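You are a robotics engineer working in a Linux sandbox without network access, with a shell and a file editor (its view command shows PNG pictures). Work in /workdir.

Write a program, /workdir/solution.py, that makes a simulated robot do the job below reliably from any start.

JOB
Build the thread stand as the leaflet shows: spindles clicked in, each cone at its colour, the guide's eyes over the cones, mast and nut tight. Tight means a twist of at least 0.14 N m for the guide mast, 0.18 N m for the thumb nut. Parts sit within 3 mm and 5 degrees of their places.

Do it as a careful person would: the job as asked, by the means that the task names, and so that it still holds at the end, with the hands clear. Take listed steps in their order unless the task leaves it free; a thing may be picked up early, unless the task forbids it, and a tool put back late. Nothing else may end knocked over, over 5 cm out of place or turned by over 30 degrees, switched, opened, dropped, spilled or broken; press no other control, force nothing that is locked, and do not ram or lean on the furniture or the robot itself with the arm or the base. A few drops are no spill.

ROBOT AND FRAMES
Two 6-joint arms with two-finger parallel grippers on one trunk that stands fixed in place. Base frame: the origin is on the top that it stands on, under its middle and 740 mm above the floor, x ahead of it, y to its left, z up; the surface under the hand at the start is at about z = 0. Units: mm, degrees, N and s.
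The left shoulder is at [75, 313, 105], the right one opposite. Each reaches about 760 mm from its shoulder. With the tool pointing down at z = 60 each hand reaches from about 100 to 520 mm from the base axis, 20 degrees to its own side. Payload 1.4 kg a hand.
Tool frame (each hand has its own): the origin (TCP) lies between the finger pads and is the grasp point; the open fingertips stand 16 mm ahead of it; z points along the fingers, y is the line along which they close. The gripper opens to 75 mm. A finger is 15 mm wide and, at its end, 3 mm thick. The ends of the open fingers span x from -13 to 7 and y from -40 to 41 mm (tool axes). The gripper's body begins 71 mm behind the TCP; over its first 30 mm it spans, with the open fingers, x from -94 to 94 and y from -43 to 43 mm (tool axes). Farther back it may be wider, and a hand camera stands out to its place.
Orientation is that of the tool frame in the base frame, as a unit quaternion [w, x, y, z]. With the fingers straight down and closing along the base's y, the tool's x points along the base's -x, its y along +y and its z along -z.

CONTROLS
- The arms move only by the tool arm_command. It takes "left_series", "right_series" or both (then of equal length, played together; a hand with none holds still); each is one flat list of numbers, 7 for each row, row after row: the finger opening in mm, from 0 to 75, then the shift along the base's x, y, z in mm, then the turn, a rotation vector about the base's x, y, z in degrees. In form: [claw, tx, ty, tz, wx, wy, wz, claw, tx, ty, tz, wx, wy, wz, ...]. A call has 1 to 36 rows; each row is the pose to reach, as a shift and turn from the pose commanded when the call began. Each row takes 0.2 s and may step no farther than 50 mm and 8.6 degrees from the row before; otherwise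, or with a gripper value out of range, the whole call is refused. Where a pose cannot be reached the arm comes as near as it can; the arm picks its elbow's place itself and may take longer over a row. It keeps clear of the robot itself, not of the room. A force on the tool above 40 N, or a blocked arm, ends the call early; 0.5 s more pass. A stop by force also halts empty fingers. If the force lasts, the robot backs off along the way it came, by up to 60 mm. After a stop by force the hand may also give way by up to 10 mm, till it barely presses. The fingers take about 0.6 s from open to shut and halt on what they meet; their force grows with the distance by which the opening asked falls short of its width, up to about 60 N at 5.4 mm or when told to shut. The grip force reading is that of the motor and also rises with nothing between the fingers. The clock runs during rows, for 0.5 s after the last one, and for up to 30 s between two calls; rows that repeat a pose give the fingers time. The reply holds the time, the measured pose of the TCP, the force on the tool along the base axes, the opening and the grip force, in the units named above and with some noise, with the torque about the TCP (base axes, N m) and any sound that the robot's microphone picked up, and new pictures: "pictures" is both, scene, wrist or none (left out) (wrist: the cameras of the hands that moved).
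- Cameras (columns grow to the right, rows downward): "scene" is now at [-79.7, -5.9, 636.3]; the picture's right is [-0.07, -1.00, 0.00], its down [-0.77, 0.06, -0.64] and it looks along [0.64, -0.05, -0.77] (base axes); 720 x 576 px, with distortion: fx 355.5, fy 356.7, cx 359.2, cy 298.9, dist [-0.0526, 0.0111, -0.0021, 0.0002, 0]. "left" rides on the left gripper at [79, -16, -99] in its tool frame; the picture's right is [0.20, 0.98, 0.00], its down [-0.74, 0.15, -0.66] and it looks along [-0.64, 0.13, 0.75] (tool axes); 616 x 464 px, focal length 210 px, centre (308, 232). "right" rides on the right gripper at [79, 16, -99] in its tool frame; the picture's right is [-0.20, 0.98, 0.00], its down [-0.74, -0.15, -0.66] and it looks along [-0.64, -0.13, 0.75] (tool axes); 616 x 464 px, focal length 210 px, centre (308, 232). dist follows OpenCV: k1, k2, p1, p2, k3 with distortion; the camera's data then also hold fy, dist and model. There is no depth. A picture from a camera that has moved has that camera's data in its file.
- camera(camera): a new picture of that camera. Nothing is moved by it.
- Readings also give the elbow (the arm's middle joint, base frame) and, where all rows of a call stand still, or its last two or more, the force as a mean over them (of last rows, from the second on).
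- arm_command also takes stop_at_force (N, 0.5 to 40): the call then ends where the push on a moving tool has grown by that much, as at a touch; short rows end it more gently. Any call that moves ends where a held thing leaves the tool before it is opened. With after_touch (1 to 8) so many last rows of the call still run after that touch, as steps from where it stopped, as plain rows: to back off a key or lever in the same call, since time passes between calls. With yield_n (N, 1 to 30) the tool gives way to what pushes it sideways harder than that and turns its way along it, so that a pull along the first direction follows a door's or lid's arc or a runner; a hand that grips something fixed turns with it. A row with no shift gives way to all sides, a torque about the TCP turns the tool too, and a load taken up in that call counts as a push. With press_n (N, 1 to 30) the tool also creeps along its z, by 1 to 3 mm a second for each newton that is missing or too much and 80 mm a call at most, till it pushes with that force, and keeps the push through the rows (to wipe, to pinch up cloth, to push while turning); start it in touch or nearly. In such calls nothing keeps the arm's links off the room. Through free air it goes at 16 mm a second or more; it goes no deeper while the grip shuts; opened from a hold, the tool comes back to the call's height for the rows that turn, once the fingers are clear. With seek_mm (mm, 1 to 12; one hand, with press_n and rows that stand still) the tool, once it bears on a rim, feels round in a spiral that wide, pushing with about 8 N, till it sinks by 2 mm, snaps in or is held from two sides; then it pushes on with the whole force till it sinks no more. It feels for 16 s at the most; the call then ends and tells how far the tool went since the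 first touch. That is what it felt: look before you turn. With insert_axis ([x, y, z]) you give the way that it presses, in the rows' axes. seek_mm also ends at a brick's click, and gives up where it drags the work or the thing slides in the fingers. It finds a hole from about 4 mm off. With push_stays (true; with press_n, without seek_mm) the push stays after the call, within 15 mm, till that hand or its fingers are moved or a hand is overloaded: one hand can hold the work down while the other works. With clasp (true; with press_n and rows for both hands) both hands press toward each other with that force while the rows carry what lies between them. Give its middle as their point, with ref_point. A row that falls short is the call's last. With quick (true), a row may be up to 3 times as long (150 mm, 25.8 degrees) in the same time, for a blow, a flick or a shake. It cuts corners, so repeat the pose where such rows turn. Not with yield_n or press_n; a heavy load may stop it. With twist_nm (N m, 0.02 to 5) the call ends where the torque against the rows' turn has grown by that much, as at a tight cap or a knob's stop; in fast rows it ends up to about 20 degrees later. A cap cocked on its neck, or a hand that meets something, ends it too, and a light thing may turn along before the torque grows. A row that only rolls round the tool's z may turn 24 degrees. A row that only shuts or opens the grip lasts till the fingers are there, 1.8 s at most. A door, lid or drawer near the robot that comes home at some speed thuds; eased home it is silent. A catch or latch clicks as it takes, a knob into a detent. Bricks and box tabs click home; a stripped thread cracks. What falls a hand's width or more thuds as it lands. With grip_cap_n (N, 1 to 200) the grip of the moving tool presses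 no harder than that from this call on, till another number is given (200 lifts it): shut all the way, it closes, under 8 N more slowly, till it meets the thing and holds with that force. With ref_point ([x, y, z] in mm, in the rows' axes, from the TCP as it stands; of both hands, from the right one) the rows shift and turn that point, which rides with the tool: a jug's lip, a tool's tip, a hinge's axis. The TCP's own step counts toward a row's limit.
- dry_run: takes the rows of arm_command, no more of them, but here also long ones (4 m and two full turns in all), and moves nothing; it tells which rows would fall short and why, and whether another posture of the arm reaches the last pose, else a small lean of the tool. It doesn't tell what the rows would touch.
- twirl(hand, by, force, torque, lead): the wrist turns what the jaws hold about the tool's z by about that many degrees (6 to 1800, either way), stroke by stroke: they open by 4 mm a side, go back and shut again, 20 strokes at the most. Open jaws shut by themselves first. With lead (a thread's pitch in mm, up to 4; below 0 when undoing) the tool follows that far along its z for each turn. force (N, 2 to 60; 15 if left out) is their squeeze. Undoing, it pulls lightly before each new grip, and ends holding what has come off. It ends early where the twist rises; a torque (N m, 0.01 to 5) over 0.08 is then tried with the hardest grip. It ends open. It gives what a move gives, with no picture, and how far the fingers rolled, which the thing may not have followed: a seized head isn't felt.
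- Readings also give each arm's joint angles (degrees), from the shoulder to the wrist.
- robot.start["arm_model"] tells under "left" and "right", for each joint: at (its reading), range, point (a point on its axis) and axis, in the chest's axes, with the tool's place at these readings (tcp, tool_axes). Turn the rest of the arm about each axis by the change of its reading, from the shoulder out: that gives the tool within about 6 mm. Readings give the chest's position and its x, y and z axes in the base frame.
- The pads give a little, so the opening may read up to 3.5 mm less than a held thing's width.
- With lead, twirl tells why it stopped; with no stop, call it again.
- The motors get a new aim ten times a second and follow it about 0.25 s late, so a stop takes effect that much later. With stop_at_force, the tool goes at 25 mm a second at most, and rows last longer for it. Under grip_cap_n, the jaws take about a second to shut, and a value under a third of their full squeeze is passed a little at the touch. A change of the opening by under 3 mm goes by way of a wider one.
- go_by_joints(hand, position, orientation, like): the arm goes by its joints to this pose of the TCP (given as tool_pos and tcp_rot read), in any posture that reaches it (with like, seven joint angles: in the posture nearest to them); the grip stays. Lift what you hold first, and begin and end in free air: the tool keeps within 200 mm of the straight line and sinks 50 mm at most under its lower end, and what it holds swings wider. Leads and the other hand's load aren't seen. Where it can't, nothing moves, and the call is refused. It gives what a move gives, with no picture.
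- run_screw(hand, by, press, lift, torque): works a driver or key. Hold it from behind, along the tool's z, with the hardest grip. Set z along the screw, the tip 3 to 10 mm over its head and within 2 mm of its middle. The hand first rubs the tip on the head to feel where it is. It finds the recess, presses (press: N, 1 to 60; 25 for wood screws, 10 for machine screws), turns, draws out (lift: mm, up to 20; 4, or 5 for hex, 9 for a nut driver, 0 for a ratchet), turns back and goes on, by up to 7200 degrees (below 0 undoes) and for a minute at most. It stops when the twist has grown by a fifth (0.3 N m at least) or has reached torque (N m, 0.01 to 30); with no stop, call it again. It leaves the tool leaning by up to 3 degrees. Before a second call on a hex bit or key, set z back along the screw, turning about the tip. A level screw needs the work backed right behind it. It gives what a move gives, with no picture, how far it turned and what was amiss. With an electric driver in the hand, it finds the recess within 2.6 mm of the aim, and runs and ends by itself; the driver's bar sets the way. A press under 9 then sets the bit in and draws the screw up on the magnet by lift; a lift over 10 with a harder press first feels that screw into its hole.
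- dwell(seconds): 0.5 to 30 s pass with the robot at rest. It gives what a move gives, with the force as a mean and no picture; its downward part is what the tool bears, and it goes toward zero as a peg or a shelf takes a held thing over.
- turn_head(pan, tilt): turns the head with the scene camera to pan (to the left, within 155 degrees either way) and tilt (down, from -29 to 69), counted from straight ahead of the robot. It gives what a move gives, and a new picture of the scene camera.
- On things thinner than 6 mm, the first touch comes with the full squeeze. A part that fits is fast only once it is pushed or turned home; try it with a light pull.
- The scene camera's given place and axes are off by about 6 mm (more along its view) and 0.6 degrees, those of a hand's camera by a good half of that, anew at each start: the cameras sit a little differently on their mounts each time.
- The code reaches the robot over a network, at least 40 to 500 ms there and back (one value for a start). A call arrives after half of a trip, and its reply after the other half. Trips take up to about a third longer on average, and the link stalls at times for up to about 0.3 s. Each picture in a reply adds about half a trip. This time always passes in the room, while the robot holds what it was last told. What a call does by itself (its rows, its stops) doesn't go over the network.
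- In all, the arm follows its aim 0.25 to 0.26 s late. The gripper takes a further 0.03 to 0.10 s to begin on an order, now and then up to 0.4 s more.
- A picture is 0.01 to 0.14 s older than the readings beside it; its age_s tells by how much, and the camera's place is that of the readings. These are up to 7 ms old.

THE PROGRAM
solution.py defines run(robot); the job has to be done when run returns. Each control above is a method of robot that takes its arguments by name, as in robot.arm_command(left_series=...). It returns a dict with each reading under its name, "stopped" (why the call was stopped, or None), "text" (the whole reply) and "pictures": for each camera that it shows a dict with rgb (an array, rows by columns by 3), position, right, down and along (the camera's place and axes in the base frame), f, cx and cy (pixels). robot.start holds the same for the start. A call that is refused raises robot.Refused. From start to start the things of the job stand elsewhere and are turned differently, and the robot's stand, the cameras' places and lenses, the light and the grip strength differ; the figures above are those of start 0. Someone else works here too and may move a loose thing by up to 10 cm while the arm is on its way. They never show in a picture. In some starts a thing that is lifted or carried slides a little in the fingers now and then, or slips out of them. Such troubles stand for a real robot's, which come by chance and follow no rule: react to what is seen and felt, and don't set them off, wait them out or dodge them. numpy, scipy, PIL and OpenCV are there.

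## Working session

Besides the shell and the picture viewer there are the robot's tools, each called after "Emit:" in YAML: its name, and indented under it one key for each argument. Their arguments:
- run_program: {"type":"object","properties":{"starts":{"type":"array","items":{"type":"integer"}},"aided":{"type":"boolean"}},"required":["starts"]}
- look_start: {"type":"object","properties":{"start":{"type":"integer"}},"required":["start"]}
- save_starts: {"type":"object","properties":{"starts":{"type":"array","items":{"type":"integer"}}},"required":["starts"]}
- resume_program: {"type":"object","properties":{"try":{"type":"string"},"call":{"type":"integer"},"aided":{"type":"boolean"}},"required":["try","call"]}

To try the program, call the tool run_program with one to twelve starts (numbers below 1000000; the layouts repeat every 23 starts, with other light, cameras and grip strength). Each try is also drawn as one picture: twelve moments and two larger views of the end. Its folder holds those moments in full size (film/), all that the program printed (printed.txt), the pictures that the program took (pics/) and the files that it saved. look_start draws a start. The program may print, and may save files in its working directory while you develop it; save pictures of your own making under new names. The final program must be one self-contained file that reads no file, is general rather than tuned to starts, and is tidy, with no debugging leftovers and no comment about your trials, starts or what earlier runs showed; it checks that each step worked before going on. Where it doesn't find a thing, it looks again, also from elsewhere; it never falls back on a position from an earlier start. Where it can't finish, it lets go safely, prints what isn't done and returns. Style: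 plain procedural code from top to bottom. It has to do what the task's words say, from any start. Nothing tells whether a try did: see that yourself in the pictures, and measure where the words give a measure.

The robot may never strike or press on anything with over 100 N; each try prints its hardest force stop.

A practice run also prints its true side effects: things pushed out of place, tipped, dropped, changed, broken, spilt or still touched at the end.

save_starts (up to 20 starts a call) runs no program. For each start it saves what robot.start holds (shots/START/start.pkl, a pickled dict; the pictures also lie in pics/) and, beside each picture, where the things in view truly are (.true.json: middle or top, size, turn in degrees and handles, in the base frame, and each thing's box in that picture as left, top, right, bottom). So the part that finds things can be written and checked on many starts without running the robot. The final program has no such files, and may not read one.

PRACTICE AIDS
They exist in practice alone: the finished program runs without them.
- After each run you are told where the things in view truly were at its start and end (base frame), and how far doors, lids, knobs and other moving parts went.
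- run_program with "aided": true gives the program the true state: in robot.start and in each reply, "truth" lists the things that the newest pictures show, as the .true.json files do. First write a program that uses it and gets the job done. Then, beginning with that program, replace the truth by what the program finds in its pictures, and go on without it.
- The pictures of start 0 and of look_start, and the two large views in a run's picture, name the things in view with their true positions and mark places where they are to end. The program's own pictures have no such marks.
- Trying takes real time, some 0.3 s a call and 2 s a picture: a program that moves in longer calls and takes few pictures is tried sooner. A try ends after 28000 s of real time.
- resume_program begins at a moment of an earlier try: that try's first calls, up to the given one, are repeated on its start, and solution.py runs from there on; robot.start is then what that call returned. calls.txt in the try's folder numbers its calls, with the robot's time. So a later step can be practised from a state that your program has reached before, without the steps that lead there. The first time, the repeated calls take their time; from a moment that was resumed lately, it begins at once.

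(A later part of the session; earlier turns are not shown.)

```bash
cd /workdir; cat src/p5* src/p6*
```

```text
# ------------------------------------------------------------------ room to move

WALL = (np.array([850.0, 0, 400]), np.eye(3)), np.array([100.0, 1500, 500])
KEEP_OFF = np.c_[POSTS[:, :6], [(85, 65, 35), (300, 24, 24)] + [(108, 58, 58)] * 2 + [(58, 38, 36)] * 4]


def skin_of(kind):
    """Points on a part's surface, as balls without size."""
    points = []
    for row in FRUSTA[kind]:
        across = np.linalg.svd(row[None, 3:6])[2][1:]
        for share in np.linspace(0, 1, int(row[6] / 30) + 2):
            radius = row[7] + share * (row[8] - row[7])
            points.append(row[:3] + share * row[6] * row[3:6] + radius * ring(radius, 14)[::1 + 2 * (radius < 9), :2] @ across)
    return np.pad(np.vstack(points), ((0, 0), (0, 1)))


SKIN = {kind: skin_of(kind) for kind in SHAPES}


def held_by(hand):
    return next((name for name, part in PARTS.items() if part["holder"] == hand), None)


def surroundings(*without):
    """What an arm has to keep clear of: frusta and boxes."""
    boxes = [WALL, *BOXES.values()]
    if "plate" in PARTS:
        boxes.append((raised(part_pose("plate"), -PLATE_TOP / 2), np.array([PLATE_HALF, PLATE_HALF, PLATE_TOP / 2])))
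    if "rack" in PARTS:
        boxes.append((raised(part_pose("rack"), -RACK_TOP / 2), RACK_HALF))
    return standing_frusta("rack", *without), boxes


def gaps_to(balls, world):
    """The least gap between the balls and each frustum, each box and, last, the table."""
    (frusta, boxes), centres = world, balls[:, :3]
    feet, axis, length = frusta[:, :3], frusta[:, 3:6], frusta[:, 6]
    level = centres @ axis.T - (feet * axis).sum(1)
    radial = np.sqrt(abs((centres ** 2).sum(1)[:, None] - 2 * centres @ feet.T + (feet ** 2).sum(1) - level ** 2))
    out = radial - frusta[:, 7] - (frusta[:, 8] - frusta[:, 7]) * np.clip(level / length, 0, 1)
    over = np.maximum(-level, level - length)
    gaps = [np.where((out > 0) & (over > 0), np.sqrt(out ** 2 + over ** 2), np.maximum(out, over))]
    for (middle, axes), half in boxes:
        beyond = abs((centres - middle) @ axes) - half
        gaps.append(norm(np.maximum(beyond, 0), axis=1) + np.minimum(beyond.max(1), 0))
    return (np.column_stack(gaps + [centres[:, 2]]) - balls[:, 3:]).min(0)


def self_room(hand, joints, gap):
    """A measure like a gap that falls to zero where the robot would no longer let the arm come nearer to its body."""
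    (upper, fore, wrist, tool), (body, fingers) = links(hand, joints), hand_balls(hand, gap)
    body[body[:, 0] < 0, 3] += 10
    outer = np.vstack([placed(wrist, LINK_BALLS[2]), placed(tool, np.vstack([body, fingers]))])
    every = np.vstack([outer, placed(fore, LINK_BALLS[1]), placed(upper, LINK_BALLS[0][-2:])])
    own = np.array([[*upper[0], *upper[1][:, 2], UPPER_ARM[2], 36, 16]])
    return 3 * (min(gaps_to(every, (KEEP_OFF, []))[:-1].min(), gaps_to(outer, (own, []))[0]) - 11)


def upper_arm_room(balls, world):
    return gaps_to(balls, (world[0][:-len(POSTS)], world[1])).min() - 8


def room_for(hand):
    """A function that tells the least gap around this arm and its load, for any joint angles."""
    held, other, gap = held_by(hand), ARMS[OTHER[hand]], max(ARMS[hand]["gap"], ARMS[hand]["grip"])
    frusta, boxes = surroundings(held)
    balls = np.vstack(arm_balls(OTHER[hand], other["joints"], other["gap"]))
    balls = np.vstack([balls[balls[:, 3] > 15], balls[balls[:, 3] <= 15][::8] + [0, 0, 0, 14]])
    drums = np.c_[balls[:, :3] - balls[:, 3:] * UP, np.tile(UP, (len(balls), 1)), balls[:, 3:] * [2, 1, 1]]
    world = np.vstack([drums, frusta]), boxes
    load = placed(own_pose(held), SKIN[PARTS[held]["kind"]]) if held else np.zeros((0, 4))

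    def room(joints):
        upper, *rest = arm_balls(hand, joints, gap)
        return min(gaps_to(np.vstack(rest + [placed(pose_at(hand, joints), load)]), world).min(),
                   upper_arm_room(upper, world), self_room(hand, joints, gap))
    return room


# ------------------------------------------------------------------ moving the arms

ROBOT = {}
STIFFNESS = np.array([80.0, 80, 80, 40, 10, 10])
FRICTION = np.array([0.4, 0.5, 0.45, 0.5, 0.75, 0.7]) * DEG
LOAD_FRICTION = np.array([0, 0.07, 0.07, 0.35, 0.3, 0]) * DEG
PARKED = {hand: np.array([140 * side, 28, 45, 80, 0, 0]) * DEG for hand, side in SIDE.items()}
FOLDED = np.array([-12, 78, 72, 0, 0]) * DEG
JOINT_SETS = np.array(list(np.ndindex(*[2] * 6))[1:], bool)


class Trouble(Exception):
    """A step did not go as it should."""


def act(control, **arguments):
    try:
        reply = getattr(ROBOT["robot"], control)(**arguments)
    except ROBOT["robot"].Refused as refusal:
        raise Trouble(f"the robot refused a call: {refusal}")
    note_reply(reply)
    ROBOT["heard"] += "".join(line for line in reply["text"].splitlines() if line.startswith("heard"))
    return reply


def start_arms(robot):
    ROBOT.update(robot=robot, heard="", pan=None)
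    note_reply(robot.start)
    for arm in ARMS.values():
        arm.update(command=arm["joints"], grip=75.0, width=0.0, ease=np.zeros(6), friction=np.ones(6), failed=[])


def stride(hand, first, second):
    """The step between two sets of joint angles, in full rows."""
    (a, a_axes), (b, b_axes) = forward(hand, first), forward(hand, second)
    angle = np.arccos(min((np.sum(a_axes * b_axes) - 1) / 2, 1))
    return max(norm(b - a) / 48, angle / (8.3 * DEG), abs(second - first).max() / (12 * DEG))


def play(hand, commands, **options):
    """Sends joint commands as rows of tool poses."""
    arm = ARMS[hand]
    rows = [arm["command"]]
    for command in commands:
        length = stride(hand, rows[-1], command)
        rows += list(np.linspace(rows[-1], command, 2 if length < 1 else int(1.5 * length) + 2)[1:])
    for first in range(1, len(rows), 36):
        start, series = forward(hand, rows[first - 1]), []
        for command in rows[first:first + 36]:
            place, axes = forward(hand, command)
            series += [arm["grip"], *(place - start[0]), *(turn_vector(axes @ start[1].T) / DEG)]
        reply = act("arm_command", **{hand + "_series": [float(number) for number in series]}, **options)
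        arm["command"] = command
        if reply["stopped"]:
            take_stand(hand, arm["joints"])
            if "twist_nm" in options and "torque" in reply["stopped"]:
                break
            raise Trouble(f"the {hand} arm was stopped: {reply['stopped']}")
        if "out of reach" in reply["text"]:
            take_stand(hand, arm["joints"])
            if stride(hand, command, arm["joints"]) > 1:
                raise Trouble(f"the {hand} arm can't get there")
            return play(hand, rows[first + 36:], **options) if rows[first + 36:] else reply
    return reply


def take_stand(hand, joints):
    """Sets the commanded pose outright, as rows only ever add to it."""
    ARMS[hand]["command"] = joints
    place, axes = forward(hand, joints)
    try:
        act("go_by_joints", hand=hand, position=place.tolist(),
            orientation=np.roll(Rotation.from_matrix(axes).as_quat(), 1).tolist())
    except Trouble:
        pass


def set_grip(hand, opening, force=200):
    ARMS[hand]["grip"] = opening
    play(hand, [ARMS[hand]["command"]], grip_cap_n=force)


def leads(hand, joints, changes):
    """How far the commands must run ahead of joints that move by these changes, to overcome their friction."""
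    arm = ARMS[hand]
    friction = arm["friction"] * (FRICTION + LOAD_FRICTION * abs(weight_torques(joints)))
    return arm["ease"] + friction * np.clip(changes / (0.003 * DEG), -1, 1)


def led(hand, path):
    """The commands that take the joints along a path."""
    changes = np.diff([ARMS[hand]["joints"], *path], axis=0)
    return [joints + leads(hand, joints, change) for joints, change in zip(path, changes)]


def follow(hand, path, learn=True):
    """Leads the joints along a path, a point a row, and leaves them at ease. In free air it learns their friction."""
    arm, commands = ARMS[hand], led(hand, path)
    rest = path[-1] + arm["ease"]
    play(hand, commands + [commands[-1]] * 2 + [rest])
    if learn and abs(path[-1] - arm["joints"]).max() < 3 * DEG:
        way = np.sign(commands[-1] - rest) * (abs(commands[-1] - rest) > 0.2 * DEG)
        short = np.clip(path[-1] - arm["joints"], -DEG, DEG) * abs(way)
        arm["ease"] = np.clip(arm["ease"] + 0.45 * short, -2 * DEG, 2 * DEG)
        arm["friction"] = np.clip(arm["friction"] + 0.12 * way * short / DEG, 0.5, 2)


def paced(hand, points, speed):
    """Points along a path, one for each row, at a share of the full speed and with gentle ends."""
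    along = np.cumsum([0] + [stride(hand, a, b) + 1e-6 for a, b in zip(points, points[1:])])
    count, steps = 0, np.zeros(1)
    while steps.sum() < along[-1]:
        count += 1
        steps = np.minimum(np.minimum(0.3 * np.arange(1, count + 1), 0.07 * np.arange(count, 0, -1) ** 1.7), 0.93 * speed)
    stops = np.cumsum(steps) / steps.sum() * along[-1]
    return np.transpose([np.interp(stops, along, column) for column in np.transpose(points)])


def straight(hand, goal, speed=0.5):
    """The path that takes the tool straight to a pose."""
    place, axes = tool_pose(hand)
    shift, spin = goal[0] - place, turn_vector(goal[1] @ axes.T)
    points = [joints_for(hand, (place + share * shift, turn(share * spin) @ axes)) for share in np.linspace(0, 1, 9)]
    return paced(hand, np.clip(points, JOINT_LOW, JOINT_HIGH), speed)


def lifted(hand, joints, height):
    """The arm raised by a height, with the tool swung outward as far as the wrist needs for that."""
    place, axes = raised(forward(hand, joints), height)
    for swing in np.arange(0, 90, 2) * DEG:
        found = inverse(hand, (place, turn(-swing * rot_z(joints[0])[:, 1]) @ axes))
        if found[3] <= max(JOINT_HIGH[3] - 2 * DEG, joints[3] + 1e-6) and found[2] >= min(32 * DEG, joints[2] - 1e-6):
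            break
    return np.clip(found, JOINT_LOW, JOINT_HIGH)


def joined(hand, corners):
    """Closely spaced joint angles along the straight lines between some."""
    return [joints for a, b in zip(corners, corners[1:]) for joints in np.linspace(a, b, int(2 * stride(hand, a, b)) + 3)]


def travel(hand, goal):
    """Goes up, across and down to these joint angles, no higher than the things on the way ask for, or a tall one that is missing.

    To and from its parking place the arm swings round folded, since what stands beside the table is not known.
    """
    room, ends, best = room_for(hand), (ARMS[hand]["joints"], goal), (-np.inf, None)
    least = [min(room(end), 14) - 4 for end in ends]
    swings = [end[0] * SIDE[hand] / DEG for end in ends]
    via = [np.r_[np.clip(swing, 85, 118) * DEG * SIDE[hand], FOLDED] for swing in swings if max(swings) > 120]
    for level in range(240 if set(missing()) & {"mast", "rack", *COLOURS} else 0, 481, 40):
        rises = [max(level - forward(hand, end)[0][2], 0) for end in ends]
        legs = [[lifted(hand, end, height) for height in np.linspace(0, rise, int(rise / 25) + 2)]
                for end, rise in zip(ends, rises)]
        across = joined(hand, [legs[0][-1], *via, legs[1][-1]])
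        spare = min([min(map(room, across)) - 28] + [2 * (min(map(room, leg)) - low) for leg, low in zip(legs, least)])
        if spare > best[0] + 1:
            best = spare, legs[0] + across + legs[1][::-1]
        if spare > 0:
            break
    dbg("  travel", hand, level, best[0])
    if best[0] < -22:
        raise Trouble(f"there is no clear way for the {hand} arm")
    ARMS[hand]["ease"] *= 0.5
    follow(hand, paced(hand, best[1], 1.0), learn=False)
    take_stand(hand, ARMS[hand]["command"])


def parked(hand):
    return abs(ARMS[hand]["joints"] - PARKED[hand]).max() < 5 * DEG


def park(hand):
    if not parked(hand):
        travel(hand, PARKED[hand])


def park_high(hand):
    """Parks an arm by a way that passes over anything that may stand on the table."""
    joints = ARMS[hand]["joints"]
    corners = [lifted(hand, joints, height) for height in range(0, 181, 30)]
    corners += [np.r_[joints[0], FOLDED], np.r_[0.8 * PARKED[hand][0], FOLDED], PARKED[hand]]
    follow(hand, paced(hand, joined(hand, corners), 1.0), learn=False)
    take_stand(hand, ARMS[hand]["command"])


def jacobian(hand, joints, point):
    """How a point that rides with the tool shifts, and how the tool turns, with each joint."""
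    back = invert(pose_at(hand, joints))
    moves = [chain(pose_at(hand, joints + 1e-5 * unit), back) for unit in np.eye(6)]
    return np.transpose([np.r_[place + axes @ point - point, axes[2, 1], axes[0, 2], axes[1, 0]]
                         for place, axes in moves]) / 1e-5


def nudge(hand, point, miss, allowed):
    """Takes out a small miss (shift, turn) at a point with as few joints as will do, since each one that moves adds scatter."""
    rates, miss = allowed @ jacobian(hand, ARMS[hand]["joints"], point), allowed @ miss
    options = []
    for chosen in JOINT_SETS:
        change = np.zeros(6)
        change[chosen] = np.linalg.solve(rates[:, chosen].T @ rates[:, chosen] + np.eye(chosen.sum()) / (3 * DEG) ** 2,
                                         rates[:, chosen].T @ miss)
        options.append((norm(miss - rates @ change) ** 2 + norm(0.08 * DEG * rates[:, chosen]) ** 2, change))
    change = min(options, key=lambda option: option[0])[1]
    slack = np.clip(ARMS[hand]["slack"] + change / (0.1 * DEG), -1, 1) - ARMS[hand]["slack"]
    follow(hand, (ARMS[hand]["joints"] + change - 0.7 * value(hand)[12:18] * slack)[None])


def pushing(hand, joints, point, force, torque=(0, 0, 0)):
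    """What to add to the joint commands so that the tool exerts a force (N) and a torque (N m) at a point."""
    return jacobian(hand, joints, point).T @ np.r_[np.divide(force, 1000), torque] / STIFFNESS


def relax(hand):
    play(hand, [ARMS[hand]["joints"] + ARMS[hand]["ease"]])


# ------------------------------------------------------------------ looking

def snap(camera):
    return make_view(camera, act("camera", camera=camera)["pictures"][camera])


def looseness(name):
    """The modes in which a part may have slid or been nudged since the last look."""
    kind, holder, (place, axes) = PARTS[name]["kind"], PARTS[name]["holder"], own_pose(name)
    if holder in SIDE:
        swing, roll = 0.5 if kind == "spindle" and name not in LOST else 5, 4 if kind == "guide" else 0.5
        return np.c_[about(8 * UP - place, np.r_[0.7, 0.2, 0.7, np.array([roll, swing, roll]) * DEG]),
                     np.r_[4 * UP @ tool_pose(holder)[1], 0, 0, 0]]
    if holder:
        return about(PIN * UP, pose_spread(0, 0, 3 * (holder == "rack"), 4 * (kind == "guide")))
    return about(axes @ MIDDLE[kind], pose_spread(5, 0, 0, 4))


def dark_top(view, pose):
    """How clearly, from 0 to 1, a spindle's top shows here as it does between the fingers, where it mirrors their black."""
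    light = lookup(view["tones"][None, ..., 0], 0, pixels_of(view, pose[0] + np.outer([101, 103, 104, 108, 109], pose[1][:, 2])))
    return ramp(light[3:].mean() - max(light[:3].max(), -1.2), 0.1, 0.7)


def note_slide(view, name):
    """A held part may have slid far down in the fingers while its flanks look the same, so each height is tried."""
    part, pose, others, drops = PARTS[name], part_pose(name), standing_frusta(name, "plate", "rack"), np.arange(-10, 35, 2.5)
    root = about(tool_pose(part["holder"])[0] - pose[0], pose_spread(0.7, 1, 1, 1))
    fits = [fine_fit(view, part["kind"], raised(pose, -drop), others, root, np.zeros(6)) for drop in drops]
    merits = np.array([fit["snug"] + fit["score"] - 0.008 * norm(fit["guess"]) ** 2
                       + 0.25 * (part["kind"] == "spindle" and dark_top(view, fit["pose"]))
                       if fit and fit["share"] > 0.25 else 0 for fit in fits])
    if merits.max() > max(merits[abs(drops) < 3].max() + 0.13, 0.9):
        dbg("  SLIDE", name, drops[merits.argmax()], merits.max(), merits[abs(drops) < 3].max())
        down = -UP @ tool_pose(part["holder"])[1]
        part.update(pose=(part["pose"][0] + drops[merits.argmax()] * down, part["pose"][1]), close_ups=0)
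        doubt(name, np.r_[2 * down, 0, 0, 0][:, None])


def note_swing(view, name):
    """A nut on its side rests in two ways that look much alike, so once it is held, each tilt between the fingers is tried."""
    part, tool, others = PARTS[name], tool_pose(PARTS[name]["holder"]), standing_frusta(name)
    poses = [tipped(part["kind"], part_pose(name), np.r_[0, 0, 0, swing * DEG * tool[1][:, 1]]) for swing in (0, -12, 12, -28, 28)]
    roots = [about(pose[1] @ MIDDLE[part["kind"]], pose_spread(2.5, 2.5, 3, 3)) for pose in poses]
    fits = [best_fit(view, part["kind"], pose, others, root @ root.T) or dict(merit=0) for pose, root in zip(poses, roots)]
    best = max(fits, key=lambda fit: fit["merit"])
    if best["merit"] > max(fits[0]["merit"] + 0.15, 1.1):
        dbg("  SWING", name, [round(fit["merit"], 2) for fit in fits])
        set_part(name, part["kind"], chain(invert(tool), best["pose"]), pose_spread(1, 1, 2, 2), part["holder"])


def look(camera, *first, reach=np.inf):
    """Takes a picture and fits the named parts, then the others within reach. Returns the view with what it showed."""
    view = snap(camera)
    eye = camera_pose(view)[0]
    others = sorted((name for name in PARTS if name not in racked()), key=lambda name: (
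        name != "plate", PARTS[name]["kind"] in ("spindle", "mast", "rack"), norm(part_pose(name)[0] - eye)))
    view["seen"] = {}
    if held_by(camera) in first and not fallen(held_by(camera)):
        note_slide(view, held_by(camera))
    if held_by(camera) == "nut":
        note_swing(view, "nut")
    for name in [*first, *others]:
        if name not in view["seen"] and (name in first or norm(part_pose(name)[0] - eye) < reach):
            view["seen"][name] = measure(view, name, loose=looseness(name) * (name in first))
    dbg("  look", camera, " ".join(f"{n}:{'?YN'[[None, True, False].index(s)]}" + ("(" + view.get("fits", {}).get(n, "") + ")") * (n in first or s is False) for n, s in view["seen"].items() if s is not None or n in first))
    return view


def bearing(hand, place):
    return np.arctan2(place[1] - SHOULDER[hand][1], place[0] - SHOULDER[hand][0])


def tool_axes(yaw, tilt):
    """The tool pointing down, tilted toward the yaw's direction, with its fingers closing level."""
    return rot_z(yaw) @ rot_y(np.pi - tilt)


def facing(tool):
    """The yaw of a tool pose, as tool_axes takes it."""
    return np.arctan2(-tool[1][0, 1], tool[1][1, 1])


def viewpoint(hand, spot, aside, tilt, nearest, margin=35):
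    """Joint angles from which the hand's camera sees a spot, from as near as there is room; None if there are none."""
    room, axes = room_for(hand), tool_axes(bearing(hand, spot) + aside, tilt)
    for distance in range(nearest, 480, 25):
        joints = joints_for(hand, (spot - axes @ [55 - 0.26 * distance, 0, distance], axes))
        joints = np.clip(joints, JOINT_LOW + 4 * DEG, JOINT_HIGH - 4 * DEG)
        palm = forward(hand, joints)[0] - forward(hand, joints)[1] @ TOOL - SHOULDER[hand]
        if room(joints) > margin and abs(joints[0]) < 100 * DEG and palm @ rot_z(joints[0])[:, 0] > 70:
            return joints
    return None


def survey():
    """Parks the arms and looks over the table until the plate and all parts are found."""
    for hand in SIDE:
        park(hand)
    for pan in (5, 30, -20, 5):
        if pan != ROBOT["pan"]:
            act("turn_head", pan=pan, tilt=55)
            ROBOT["pan"] = pan
        view = look("scene")
        if view["seen"].get("plate") or find_plate(view):
            if not TABLE_ENDS:
                find_table(view)
            if "leaflet" not in BOXES:
                find_leaflet(view)
            find_missing(view, missing())
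            if not missing() and pan == 5:
                return
    if "plate" not in PARTS:
        raise Trouble("the base plate is not in sight")


def glance():
    """Sees whether the loose parts are still where they were."""
    view = snap("scene")
    gone = [name for name, part in PARTS.items() if not part["holder"] and measure(view, name, 0.35, learn=False) is False]
    dbg("  glance", gone)
    find_missing(view, gone)


def look_at(spot, aside, nearest, *first):
    """Looks at a spot with the nearer hand's camera, or else with the other's. Returns the view, or None."""
    for hand in sorted(SIDE, key=lambda hand: abs(norm(spot - SHOULDER[hand]) - 330)):
        park(OTHER[hand])
        ARMS[hand]["grip"] = 75.0
        for tilt in (15, 35):
            joints = viewpoint(hand, spot, aside * DEG, tilt * DEG, nearest, 20 + nearest / 10)
            if joints is not None:
                travel(hand, joints)
                return look(hand, *first, reach=2 * nearest + 150)
    return None


def examine(name):
    """Looks at a part that has turned up again from the three sides that show it best, to tell for sure how it lies."""
    kind, others, options, views = PARTS[name]["kind"], standing_frusta(name), [], []
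    spot, skin = middle_of(kind, part_pose(name)), placed(part_pose(name), SKIN[kind])[:, :3]
    for hand in SIDE:
        park(hand)
        ARMS[hand]["grip"] = 75.0
    for hand, aside, tilt in itertools.product(SIDE, range(-80, 81, 40), (15, 40)):
        joints = viewpoint(hand, spot, aside * DEG, tilt * DEG, 85 if kind in ("mast", "guide") else 50, 25)
        if joints is not None:
            eye = chain(pose_at(hand, joints), MOUNT[hand])[0]
            options.append([blocked(eye, skin, others, 0).mean() + norm(eye - spot) / 500, hand, joints, (eye - spot) / norm(eye - spot)])
    for _ in options[:3]:
        _, hand, joints, side = min(options, key=lambda option: option[0])
        for option in options:
            option[0] += 0.6 * np.exp(-norm(option[3] - side) ** 2 / 0.3)
        park(OTHER[hand])
        travel(hand, joints)
        views.append(look(hand, reach=400))
    PARTS[name]["misses"] = 1
    if views:
        locate(name, views, 70 + 60 * (kind == "spindle"))
    PARTS[name]["unsure"] = False
    if PARTS[name]["misses"]:
        forget(name)
        EMPTY_SPOTS.append(spot)


def seek(names):
    """Looks with the hands' cameras till these parts are found: where they were last known, and then all over the table."""
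    spots = [spot_of(name) if name in PARTS else LOST[name] for name in names if name in PARTS or name in LOST]
    spots += [np.array([x, y, 0.0]) for x, y in ((210, 300), (130, 490), (130, 110), (520, 330), (130, -110), (210, -300),
                                                 (130, -490), (520, 50), (330, 580), (520, -250), (330, -520))]
    for spot in spots:
        view = look_at(spot, 0, 130) if set(names) & set(missing()) and within_table(spot, 0) else None
        if view:
            find_missing(view, missing())
    SOUGHT_IN_VAIN.extend(set(names) & set(missing()))


def calibrate(hand):
    """Looks at the known parts from several postures, which tells the arm's and the camera's errors."""
    places = np.array([part_pose(name)[0] for name in PARTS])
    own = places[np.argsort(norm(places - SHOULDER[hand] - [300, 0, 0], axis=1))[:6]].mean(0)
    plate = part_pose("plate")[0]
    park(OTHER[hand])
    for spot, aside, tilt, nearest in ((plate, 0, 40, 330), (plate, 50, 35, 260), (own, 55, 30, 220),
                                       (own, -55, 30, 170), (own, 0, 15, 120), (plate, -55, 25, 120), (plate, 10, 10, 90)):
        joints = viewpoint(hand, spot, aside * SIDE[hand] * DEG, tilt * DEG, nearest, 30 + nearest / 8)
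        if joints is not None:
            travel(hand, joints)
            view = look(hand, "plate", reach=600)
            if any(view["seen"].values()):
                find_missing(view, [name for name in missing() if name not in PARTS])
```

```bash
cd /workdir; cat src/p7* src/p9*
```

```text
# ------------------------------------------------------------------ choosing how to hold a part

# For each kind: the (height, width) at which the fingers can hold it, the usual one first and the thinnest last;
# how deep they reach past its axis; how far they rise with it; and the tool's handiest tilt in degrees.
GRIPS = {
    "mast": dict(holds=[(155, 28), (110, 14), (60, 14), (184, 5)], depth=4, rise=60, tilt=45),
    "spindle": dict(holds=[(84, 12), (55, 12), (26, 12)], depth=6, rise=50, tilt=25),
    "pad": dict(holds=[(8, 56)], depth=0, rise=35, tilt=30),
    "adapter": dict(holds=[(9, 35), (25, 30)], depth=0, rise=50, tilt=30),
    "guide": dict(holds=[(10, 31.5)], depth=1, rise=35, tilt=35),
    "nut": dict(holds=[(18, 30)], depth=2, rise=40, tilt=45),
    **{colour: dict(holds=[(80, 44), (45, 49), (101, 25)], depth=4, rise=55, tilt=35) for colour in COLOURS},
}
RELEASE_LEANS_DEG = {"mast": [0, 91], "spindle": [90, 60], "pad": [0], "adapter": [0, 99, 120], "guide": [0, 70, 180],
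                     "nut": [0, 90, 102], **{colour: [0, 94.5] for colour in COLOURS}}
SPINS = np.arange(0, 360, 15) * DEG
QUARTERS = np.arange(4) * np.pi / 2
NO_PLAN = dict(cost=np.inf)


def spun(pose, angle):
    return pose[0], pose[1] @ rot_z(angle)


def fallen(name):
    return lean(part_pose(name)) > 30 * DEG


def grips_for(kind, all_round=False):
    """Poses of the tool in the frame of a part that it grips, each with what speaks against it.

    For a part that has fallen over they go all round it, at all its holds, and there are shallower ones.
    """
    usual, found = GRIPS[kind], []
    for rank, (height, _) in enumerate(usual["holds"] if all_round else usual["holds"][:1]):
        for tilt in range(-180, 180, 10 if rank else 5) if all_round else range(-40, 81, 10):
            for depth in {usual["depth"], 0} if all_round and kind in ("spindle", "nut") else [usual["depth"]]:
                for spin in (-15, 0, 15) if kind == "guide" else [0]:
                    axes = tool_axes(spin * DEG, tilt * DEG)
                    grip = height * UP - axes @ [1.5 - 0.7 * depth, 0, 11.5 - depth], axes
                    against = (min(((tilt - usual["tilt"]) / 30) ** 2, 5) + 0.4 * np.clip(abs(tilt) - 55, 0, 20) * (kind in ("mast", "nut"))
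                               + 0.3 * (usual["depth"] - depth) + 15 * rank)
                    if gaps_to(placed(grip, BODY_BALLS), (FRUSTA[kind], []))[:-1].min() > 4:
                        found.append((grip, against))
    return found


def hold_of(kind, grip):
    """The height and width of a part where a grip holds it."""
    height = (grip[0] + 9 * grip[1][:, 2])[2]
    return min(GRIPS[kind]["holds"], key=lambda hold: abs(hold[0] - height))


def opening_for(kind, grip, spare):
    return min(hold_of(kind, grip)[1] + spare, 75)


def stance_cost(hand, pose, opening, rise, world, leeway=0.0):
    """How awkward and tight a tool pose is, with the way straight up from it; infinite where it won't do even with some leeway.

    A pose at which a grip has failed before costs more.
    """
    palm = pose[0] - pose[1] @ TOOL - SHOULDER[hand]
    if norm(palm[:2]) < 60 or joint_margin(inverse(hand, pose)) < -8 * DEG:
        return np.inf
    stops = [joints_for(hand, raised(pose, height)) for height in (rise, 0)]
    margin = min(map(joint_margin, stops))
    if margin < (1.5 - 0.5 * leeway) * DEG or abs(stops[1][0]) > 115 * DEG:
        return np.inf
    balls = [arm_balls(hand, joints, opening) for joints in np.linspace(*stops, int(rise / 70) + 2)]
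    body = gaps_to(np.vstack([group for groups in balls for group in groups[1:4]]), world)
    if body.min() < 4 - leeway:
        return np.inf
    body = np.r_[body, upper_arm_room(balls[-1][0], world), min(self_room(hand, joints, opening) for joints in stops)]
    fingers = gaps_to(np.vstack([groups[4] for groups in balls]), world)
    if min(body.min() - 4, fingers.min() + 2, fingers[:len(world[0])].min() - 0.5) < -leeway:
        return np.inf
    failures = sum(norm(place - pose[0]) < 15 and norm(axes - pose[1]) < 0.5 for place, axes in ARMS[hand]["failed"])
    return (8 * np.exp(-body / 8).sum() + 4 * np.exp(-fingers[:len(world[0])] / 4).sum() + 3 * np.exp(-margin / (6 * DEG))
            + 0.4 * (stops[1][4] ** 2 + stops[1][5] ** 2) + 2 * np.exp((60 - norm(palm[:2])) / 15) + 2 * failures)


def best_spin(hand, pose, grip, spins, opening, rise, world, leeway=0.0, slant=0.15):
    """The cheapest stance at a part in this pose, of those spun round its axis in which the fingers close about level: cost and spin."""
    tools = [(chain(spun(pose, spin), grip), spin) for spin in spins]
    return min([(stance_cost(hand, tool, opening, rise, world, leeway) + 10 * abs(tool[1][2, 1]), spin) for tool, spin in tools
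                if abs(tool[1][2, 1]) < slant and tool[1][2, 2] < 0.1], default=(np.inf, 0.0))


def seat_on(base, place, entry=0.0, stop=0.0, axes=np.eye(3)):
    """A place on the plate or, with None, the table. A part meets its pin or hole at the height entry and is let go at stop."""
    return dict(base=base, pose=(np.array(place, float), axes), entry=entry, stop=stop, fast=False)


def seat_pose(seat, height=0.0, spin=0.0):
    return raised(spun(chain(frame_of(seat["base"]), seat["pose"]), spin), height)


def place_cost(hand, kind, grip, seat, world, leeway=0.0):
    """The cost of setting a part that is so gripped on a seat, and the spin that the part is to have there."""
    return best_spin(hand, seat_pose(seat, seat["stop"]), grip, QUARTERS if kind == "guide" and seat["base"] else SPINS,
                     opening_for(kind, grip, 14), max(seat["entry"] - seat["stop"] + 15, GRIPS[kind]["rise"] - 10), world, leeway)


def endings(kind, seat, grips, world):
    """For each hand and grip, the plan to set a part that is already so held on a seat."""
    return [dict(hand=hand, grip=grip, seat=seat,
                 cost=against * (1 if seat["base"] else 0.2) + place_cost(hand, kind, grip, seat, world)[0])
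            for hand in SIDE for grip, against in grips]


def best_pick(name, pose, plans, world, best=NO_PLAN, cramped=False):
    """The cheapest of these plans once the part's being picked up at a pose is counted in, if it beats the best so far.

    Where it may be cramped, the fingers may also open less and close aslant.
    """
    kind = PARTS[name]["kind"]
    for spare, against in ((22, 0), (10, 5))[:1 + cramped]:
        for plan in sorted(plans, key=lambda plan: plan["cost"]):
            if plan["cost"] + against < best["cost"]:
                opening = opening_for(kind, plan["grip"], spare)
                cost, spin = best_spin(plan["hand"], pose, plan["grip"], QUARTERS if kind == "guide" else SPINS,
                                       opening, GRIPS[kind]["rise"], world, slant=0.6 if cramped else 0.15)
                if plan["cost"] + cost + against < best["cost"]:
                    best = dict(plan, name=name, cost=plan["cost"] + cost + against, opening=opening,
                                grip=chain((np.zeros(3), rot_z(spin)), plan["grip"]))
    return best


def stopovers(name, leans_deg, *near):
    """Seats on the table for a part so leaning: for each way it may point, some roomy spots well apart, best near these points."""
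    kind, world, found = PARTS[name]["kind"], surroundings(name), []
    balls = balls_along(0 * UP, 2 * MIDDLE[kind], norm(SKIN[kind][:, :2], axis=1).max(), 40)
    grid = np.mgrid[130:480:20, -440:560:20, 0:1].reshape(3, -1).T.astype(float)
    grid = grid[within_table(grid, 110)]
    reach = np.min([norm((grid - SHOULDER[hand])[:, :2], axis=1) for hand in SIDE], 0)
    detour = sum(norm(grid - point, axis=1) for point in near) + 3 * np.maximum(250 - reach, 0)
    for lean_deg in leans_deg:
        for yaw in range(0, 360, 60 if lean_deg % 180 else 360):
            (place, axes), spots = standing_on(kind, 0 * UP, rot_z(yaw * DEG) @ rot_y(lean_deg * DEG)), []
            room = np.array([gaps_to(placed((place + spot, axes), balls), world)[:-1].min() for spot in grid])
            rank = detour + 8 * np.maximum(70 - room, 0)
            for index in np.argsort(rank):
                if room[index] > 22 and len(spots) < (4 if lean_deg else 7) and all(norm(grid[index] - spot) > 100 for spot in spots):
                    spots.append(grid[index])
                    found.append((rank[index], seat_on(None, place + grid[index], axes=axes)))
    return [seat for _, seat in sorted(found, key=lambda entry: entry[0])]


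def relay(name, seat, grips, world, best):
    """The first move of the cheapest way to a seat by up to three stopovers, if that beats the best plan so far."""
    kind, pose = PARTS[name]["kind"], part_pose(name)
    leans_deg = RELEASE_LEANS_DEG[kind][:None if fallen(name) or kind == "spindle" else 1]
    stops, onward = stopovers(name, leans_deg, pose[0], seat_pose(seat)[0]), endings(kind, seat, grips, world)
    for count in range(3):
        if best["cost"] < 9 + 10 * count:
            break
        plans = onward
        for stop in stops:
            rest = resting(kind, stop["pose"])
            cost = best_pick(name, rest, plans, world, best)["cost"] + 4 + 10 * abs(lean(rest) - lean(stop["pose"]))
            if cost < best["cost"]:
                stop["endings"] = stop.get("endings") or endings(kind, stop, grips, world)
                onward = [dict(new, cost=new["cost"] + cost) if new["cost"] + cost < old["cost"] else old
                          for old, new in zip(onward, stop["endings"])]
        best = best_pick(name, pose, onward, world, best, name in LOST)
    return best


def next_move(names, seat, *ignored):
    """The plan for one of these like parts: straight to the seat, or first to a handier place or posture on the table."""
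    kind, best = PARTS[names[0]]["kind"], NO_PLAN
    grips = grips_for(kind, any(map(fallen, names)))
    plans = endings(kind, seat, grips, surroundings(*names[:len(names) == 1], *ignored))
    for name in names:
        best = best_pick(name, part_pose(name), plans, surroundings(name, *ignored), best, name in LOST)
    for count, name in enumerate(names):
        if best["cost"] > 9 + 6 * count:
            best = relay(name, seat, grips_for(kind, fallen(name) or kind == "spindle"), surroundings(name, *ignored), best)
    return best


def clearing_move(name, seat):
    """The plan to move aside a loose part that keeps the hands from this one."""
    loose = [other for other, part in PARTS.items() if part["kind"] in GRIPS and not part["holder"] and other != name]
    wish = next_move([name], seat, *loose)

    def hindrance(other, pose):
        return stance_cost(wish["hand"], chain(part_pose(name), wish["grip"]), wish["opening"], 50,
                           (np.vstack([frusta_at(PARTS[other]["kind"], pose), POSTS]), []))
    if loose and wish is not NO_PLAN:
        other = max(loose, key=lambda other: hindrance(other, part_pose(other)))
        for stop in sorted(stopovers(other, RESTING_LEANS_DEG[PARTS[other]["kind"]][:1], part_pose(other)[0]),
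                           key=lambda stop: np.round(hindrance(other, stop["pose"]), 1)):
            plan = next_move([other], stop)
            if plan is not NO_PLAN:
                return plan
    return NO_PLAN


def hardest_first(seats):
    """Orders pairs of kind and seat so that the ones which their neighbours would hinder most come first."""
    frusta, boxes = surroundings()

    def cost(kind, seat):
        world = np.vstack([frusta_at(other, seat_pose(place)) for other, place in seats if place is not seat] + [frusta]), boxes
        return min(plan["cost"] for plan in endings(kind, seat, grips_for(kind), world))
    return sorted(seats, key=lambda pair: -cost(*pair)) if len(seats) > 1 else seats


# ------------------------------------------------------------------ the job

STEPS = ("mast", "spindles", "felt pads", "adapters", "cones", "guide", "thumb nut")


def available(kind):
    """The parts of a kind that are at hand, after a search for any that are missing and a close look at any in doubt."""
    names = [name for name in PART_KINDS if PART_KINDS[name] == kind and PARTS.get(name, {}).get("holder") != "plate"]
    for _ in range(4):
        wanted = set(names + ["rack"] * (kind == "spindle")) & set(missing())
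        if wanted or PARTS["plate"]["misses"]:
            survey()
            seek(sorted(wanted))
        unsure = [name for name, part in PARTS.items() if part["unsure"]]
        for name in unsure:
            examine(name)
        if all(name in PARTS for name in unsure):
            break
    return [name for name in names if name in PARTS and not {name, PARTS[name]["holder"]} & set(missing())]


def fetch(kind, seat):
    """Gets a part of this kind into a hand so that it can be set on the seat, if need be by way of handier places."""
    glance()
    for _ in range(6):
        names, plan = available(kind), NO_PLAN
        strays = [name for name in names if name in LOST or fallen(name)]
        for choice in (strays, [name for name in names if name not in strays]):
            if choice and plan is NO_PLAN:
                plan = next_move(choice, seat)
        if names and plan is NO_PLAN:
            plan = clearing_move(names[0], seat)
        if plan is NO_PLAN:
            raise Trouble(f"there is no way to get hold of the {kind}" if names else f"no {kind} is to be found")
        dbg("PLAN", plan["name"], plan["hand"], plan["cost"], np.arctan2(-plan["grip"][1][2, 0], -plan["grip"][1][2, 2]) / DEG, part_pose(plan["name"])[0], plan["seat"]["pose"][0])
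        pick(plan)
        if plan["seat"] is seat:
            return
        set_down(plan["hand"], plan["name"], plan["seat"])
    raise Trouble(f"the {kind} can't be brought to its place")


def regrasp(name, seat):
    """Takes hold again of a part that is on its seat's pin or in its hole."""
    kind, world = PARTS[name]["kind"], surroundings(name)
    plan = best_pick(name, part_pose(name), endings(kind, dict(seat, entry=0), grips_for(kind), world), world)
    if plan is NO_PLAN:
        raise Trouble(f"there is no way to get hold of the {kind} again")
    dbg("REGRASP", name, plan["hand"], plan["cost"])
    grasp(plan)


def put_aside(hand, name):
    """Sets the held part down nearby, in the first posture that the grip on it allows."""
    kind, grip, world = PARTS[name]["kind"], invert(own_pose(name)), surroundings(name)
    for lean_deg in RELEASE_LEANS_DEG[kind] + [lean(part_pose(name)) / DEG]:
        for stop in stopovers(name, [lean_deg], part_pose(name)[0]):
            if place_cost(hand, kind, grip, stop, world)[0] < 20:
                set_down(hand, name, stop)
                PARTS[name]["unsure"] = name in LOST
                return
    raise Trouble(f"there is no place to set the {kind} down")


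def free_hands(kind, seat, keep=False):
    """Lets go of all after a step has gone wrong; only with keep, a part that is still well held stays in its hand."""
    for hand, arm in ARMS.items():
        name = held_by(hand)
        if name:
            set_grip(hand, 0)
        if name and name == occupant(kind, seat):
            hand_over(name, "plate")
        elif name and arm["gap"] < 3:
            forget(name)
            snap(hand), snap("scene")  # dbg
        elif name and (not keep or arm["gap"] + 1.5 < 0.7 * arm["width"]):
            put_aside(hand, name)
        if not held_by(hand) and not parked(hand):
            let_go(hand, kind)


def recover(kind, seat, keep):
    """Frees the hands and looks where everything is. A part that was lost at its seat may have dropped into place or hang on the pin's tip."""
    free_hands(kind, seat, keep)
    if not any(map(held_by, SIDE)):
        glance()
        name = occupant(kind, seat) or next((name for name, spot in LOST.items() if name not in PARTS and PART_KINDS[name] == kind
                                             and norm((spot - seat_pose(seat)[0])[:2]) < 30), None)
        if name and not PARTS["plate"]["misses"]:
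            inspect(name, seat)
            if name not in PARTS and kind not in ("mast", "spindle"):
                inspect(name, seat, height=seat["entry"] - 5)
        survey()


def install(kind, seat, fasten):
    """Puts a part of this kind in its place unless one sits well there, and tries again after anything that goes wrong."""
    troubles = []
    for attempt in range(12):
        keep_state(f"{kind} {seat['pose'][0]}")
        try:
            if attempt - 1 in troubles:
                recover(kind, seat, keep=len(troubles) % 2)
            name = occupant(kind, seat)
            if name and (seat["fast"] or fasten is slide_on) and sits_well(name, seat, min(2 + 0.15 * attempt, 3)):
                return
            if name:
                regrasp(name, seat)
            elif not any(map(held_by, SIDE)):
                fetch(kind, seat)
                ROBOT["heard"] = ""
            hand = next(filter(held_by, SIDE))
            if not name or (fasten is slide_on and height_over(name, seat) > seat["entry"] - 12):
                name = held_by(hand)
                insert(hand, name, seat)
            fasten(hand, name, seat)
            inspect(name, seat, hand)
        except Trouble as trouble:
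            print(f"Trying again, as {trouble}.")
            dbg("TROUBLE", trouble)
            troubles.append(attempt)
    persist(free_hands, kind, seat)
    raise Trouble(f"the {kind} could not be put in its place")


def persist(action, *arguments):
    """Does something, and begins it anew a few times if it goes wrong."""
    for _ in range(3):
        try:
            return action(*arguments)
        except Trouble as trouble:
            print(f"Trying again, as {trouble}.")
            dbg("TROUBLE", trouble)
    return action(*arguments)


def leaflet():
    """For each of STEPS, the kinds of its parts with their seats, and the way to fasten them."""
    return [([("mast", seat_on("plate", 0 * UP, 13))], screw_on),
            ([("spindle", seat_on("plate", hole - PIN * UP, PIN)) for hole in HOLES], click_in),
            ([("pad", seat_on("plate", hole, 95, 32)) for hole in HOLES], slide_on),
            ([("adapter", seat_on("plate", hole + 10 * UP, 85, 22)) for hole in HOLES], slide_on),
            ([(colour, seat_on("plate", hole + 10 * UP, 85)) for colour, hole in zip(PARTS["plate"]["colours"], HOLES)], slide_on),
            ([("guide", seat_on("plate", 165 * UP, 26))], slide_on),
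            ([("nut", seat_on("plate", 181 * UP, 10))], screw_on)]


def run(robot):
    start_belief()
    start_arms(robot)
    undone = list(STEPS)
    try:
        for hand in SIDE:
            persist(park_high, hand)
        persist(survey)
        for hand in SIDE:
            persist(calibrate, hand)
        dbg("missing", missing())
        persist(seek, [name for name in missing() if name not in PARTS])
        for seats, fasten in leaflet():
            for kind, seat in hardest_first(seats) + seats:
                install(kind, seat, fasten)
            print(f"Done: {undone.pop(0)}.")
    except Trouble as trouble:
        print(f"Stopped, as {trouble}. Not done: {', '.join(undone)}.")
    try:
        for hand in SIDE:
            if not held_by(hand):
                persist(park, hand)
    except Trouble as trouble:
        print(f"An arm is not parked, as {trouble}.")
    look("scene")  # dbg
```

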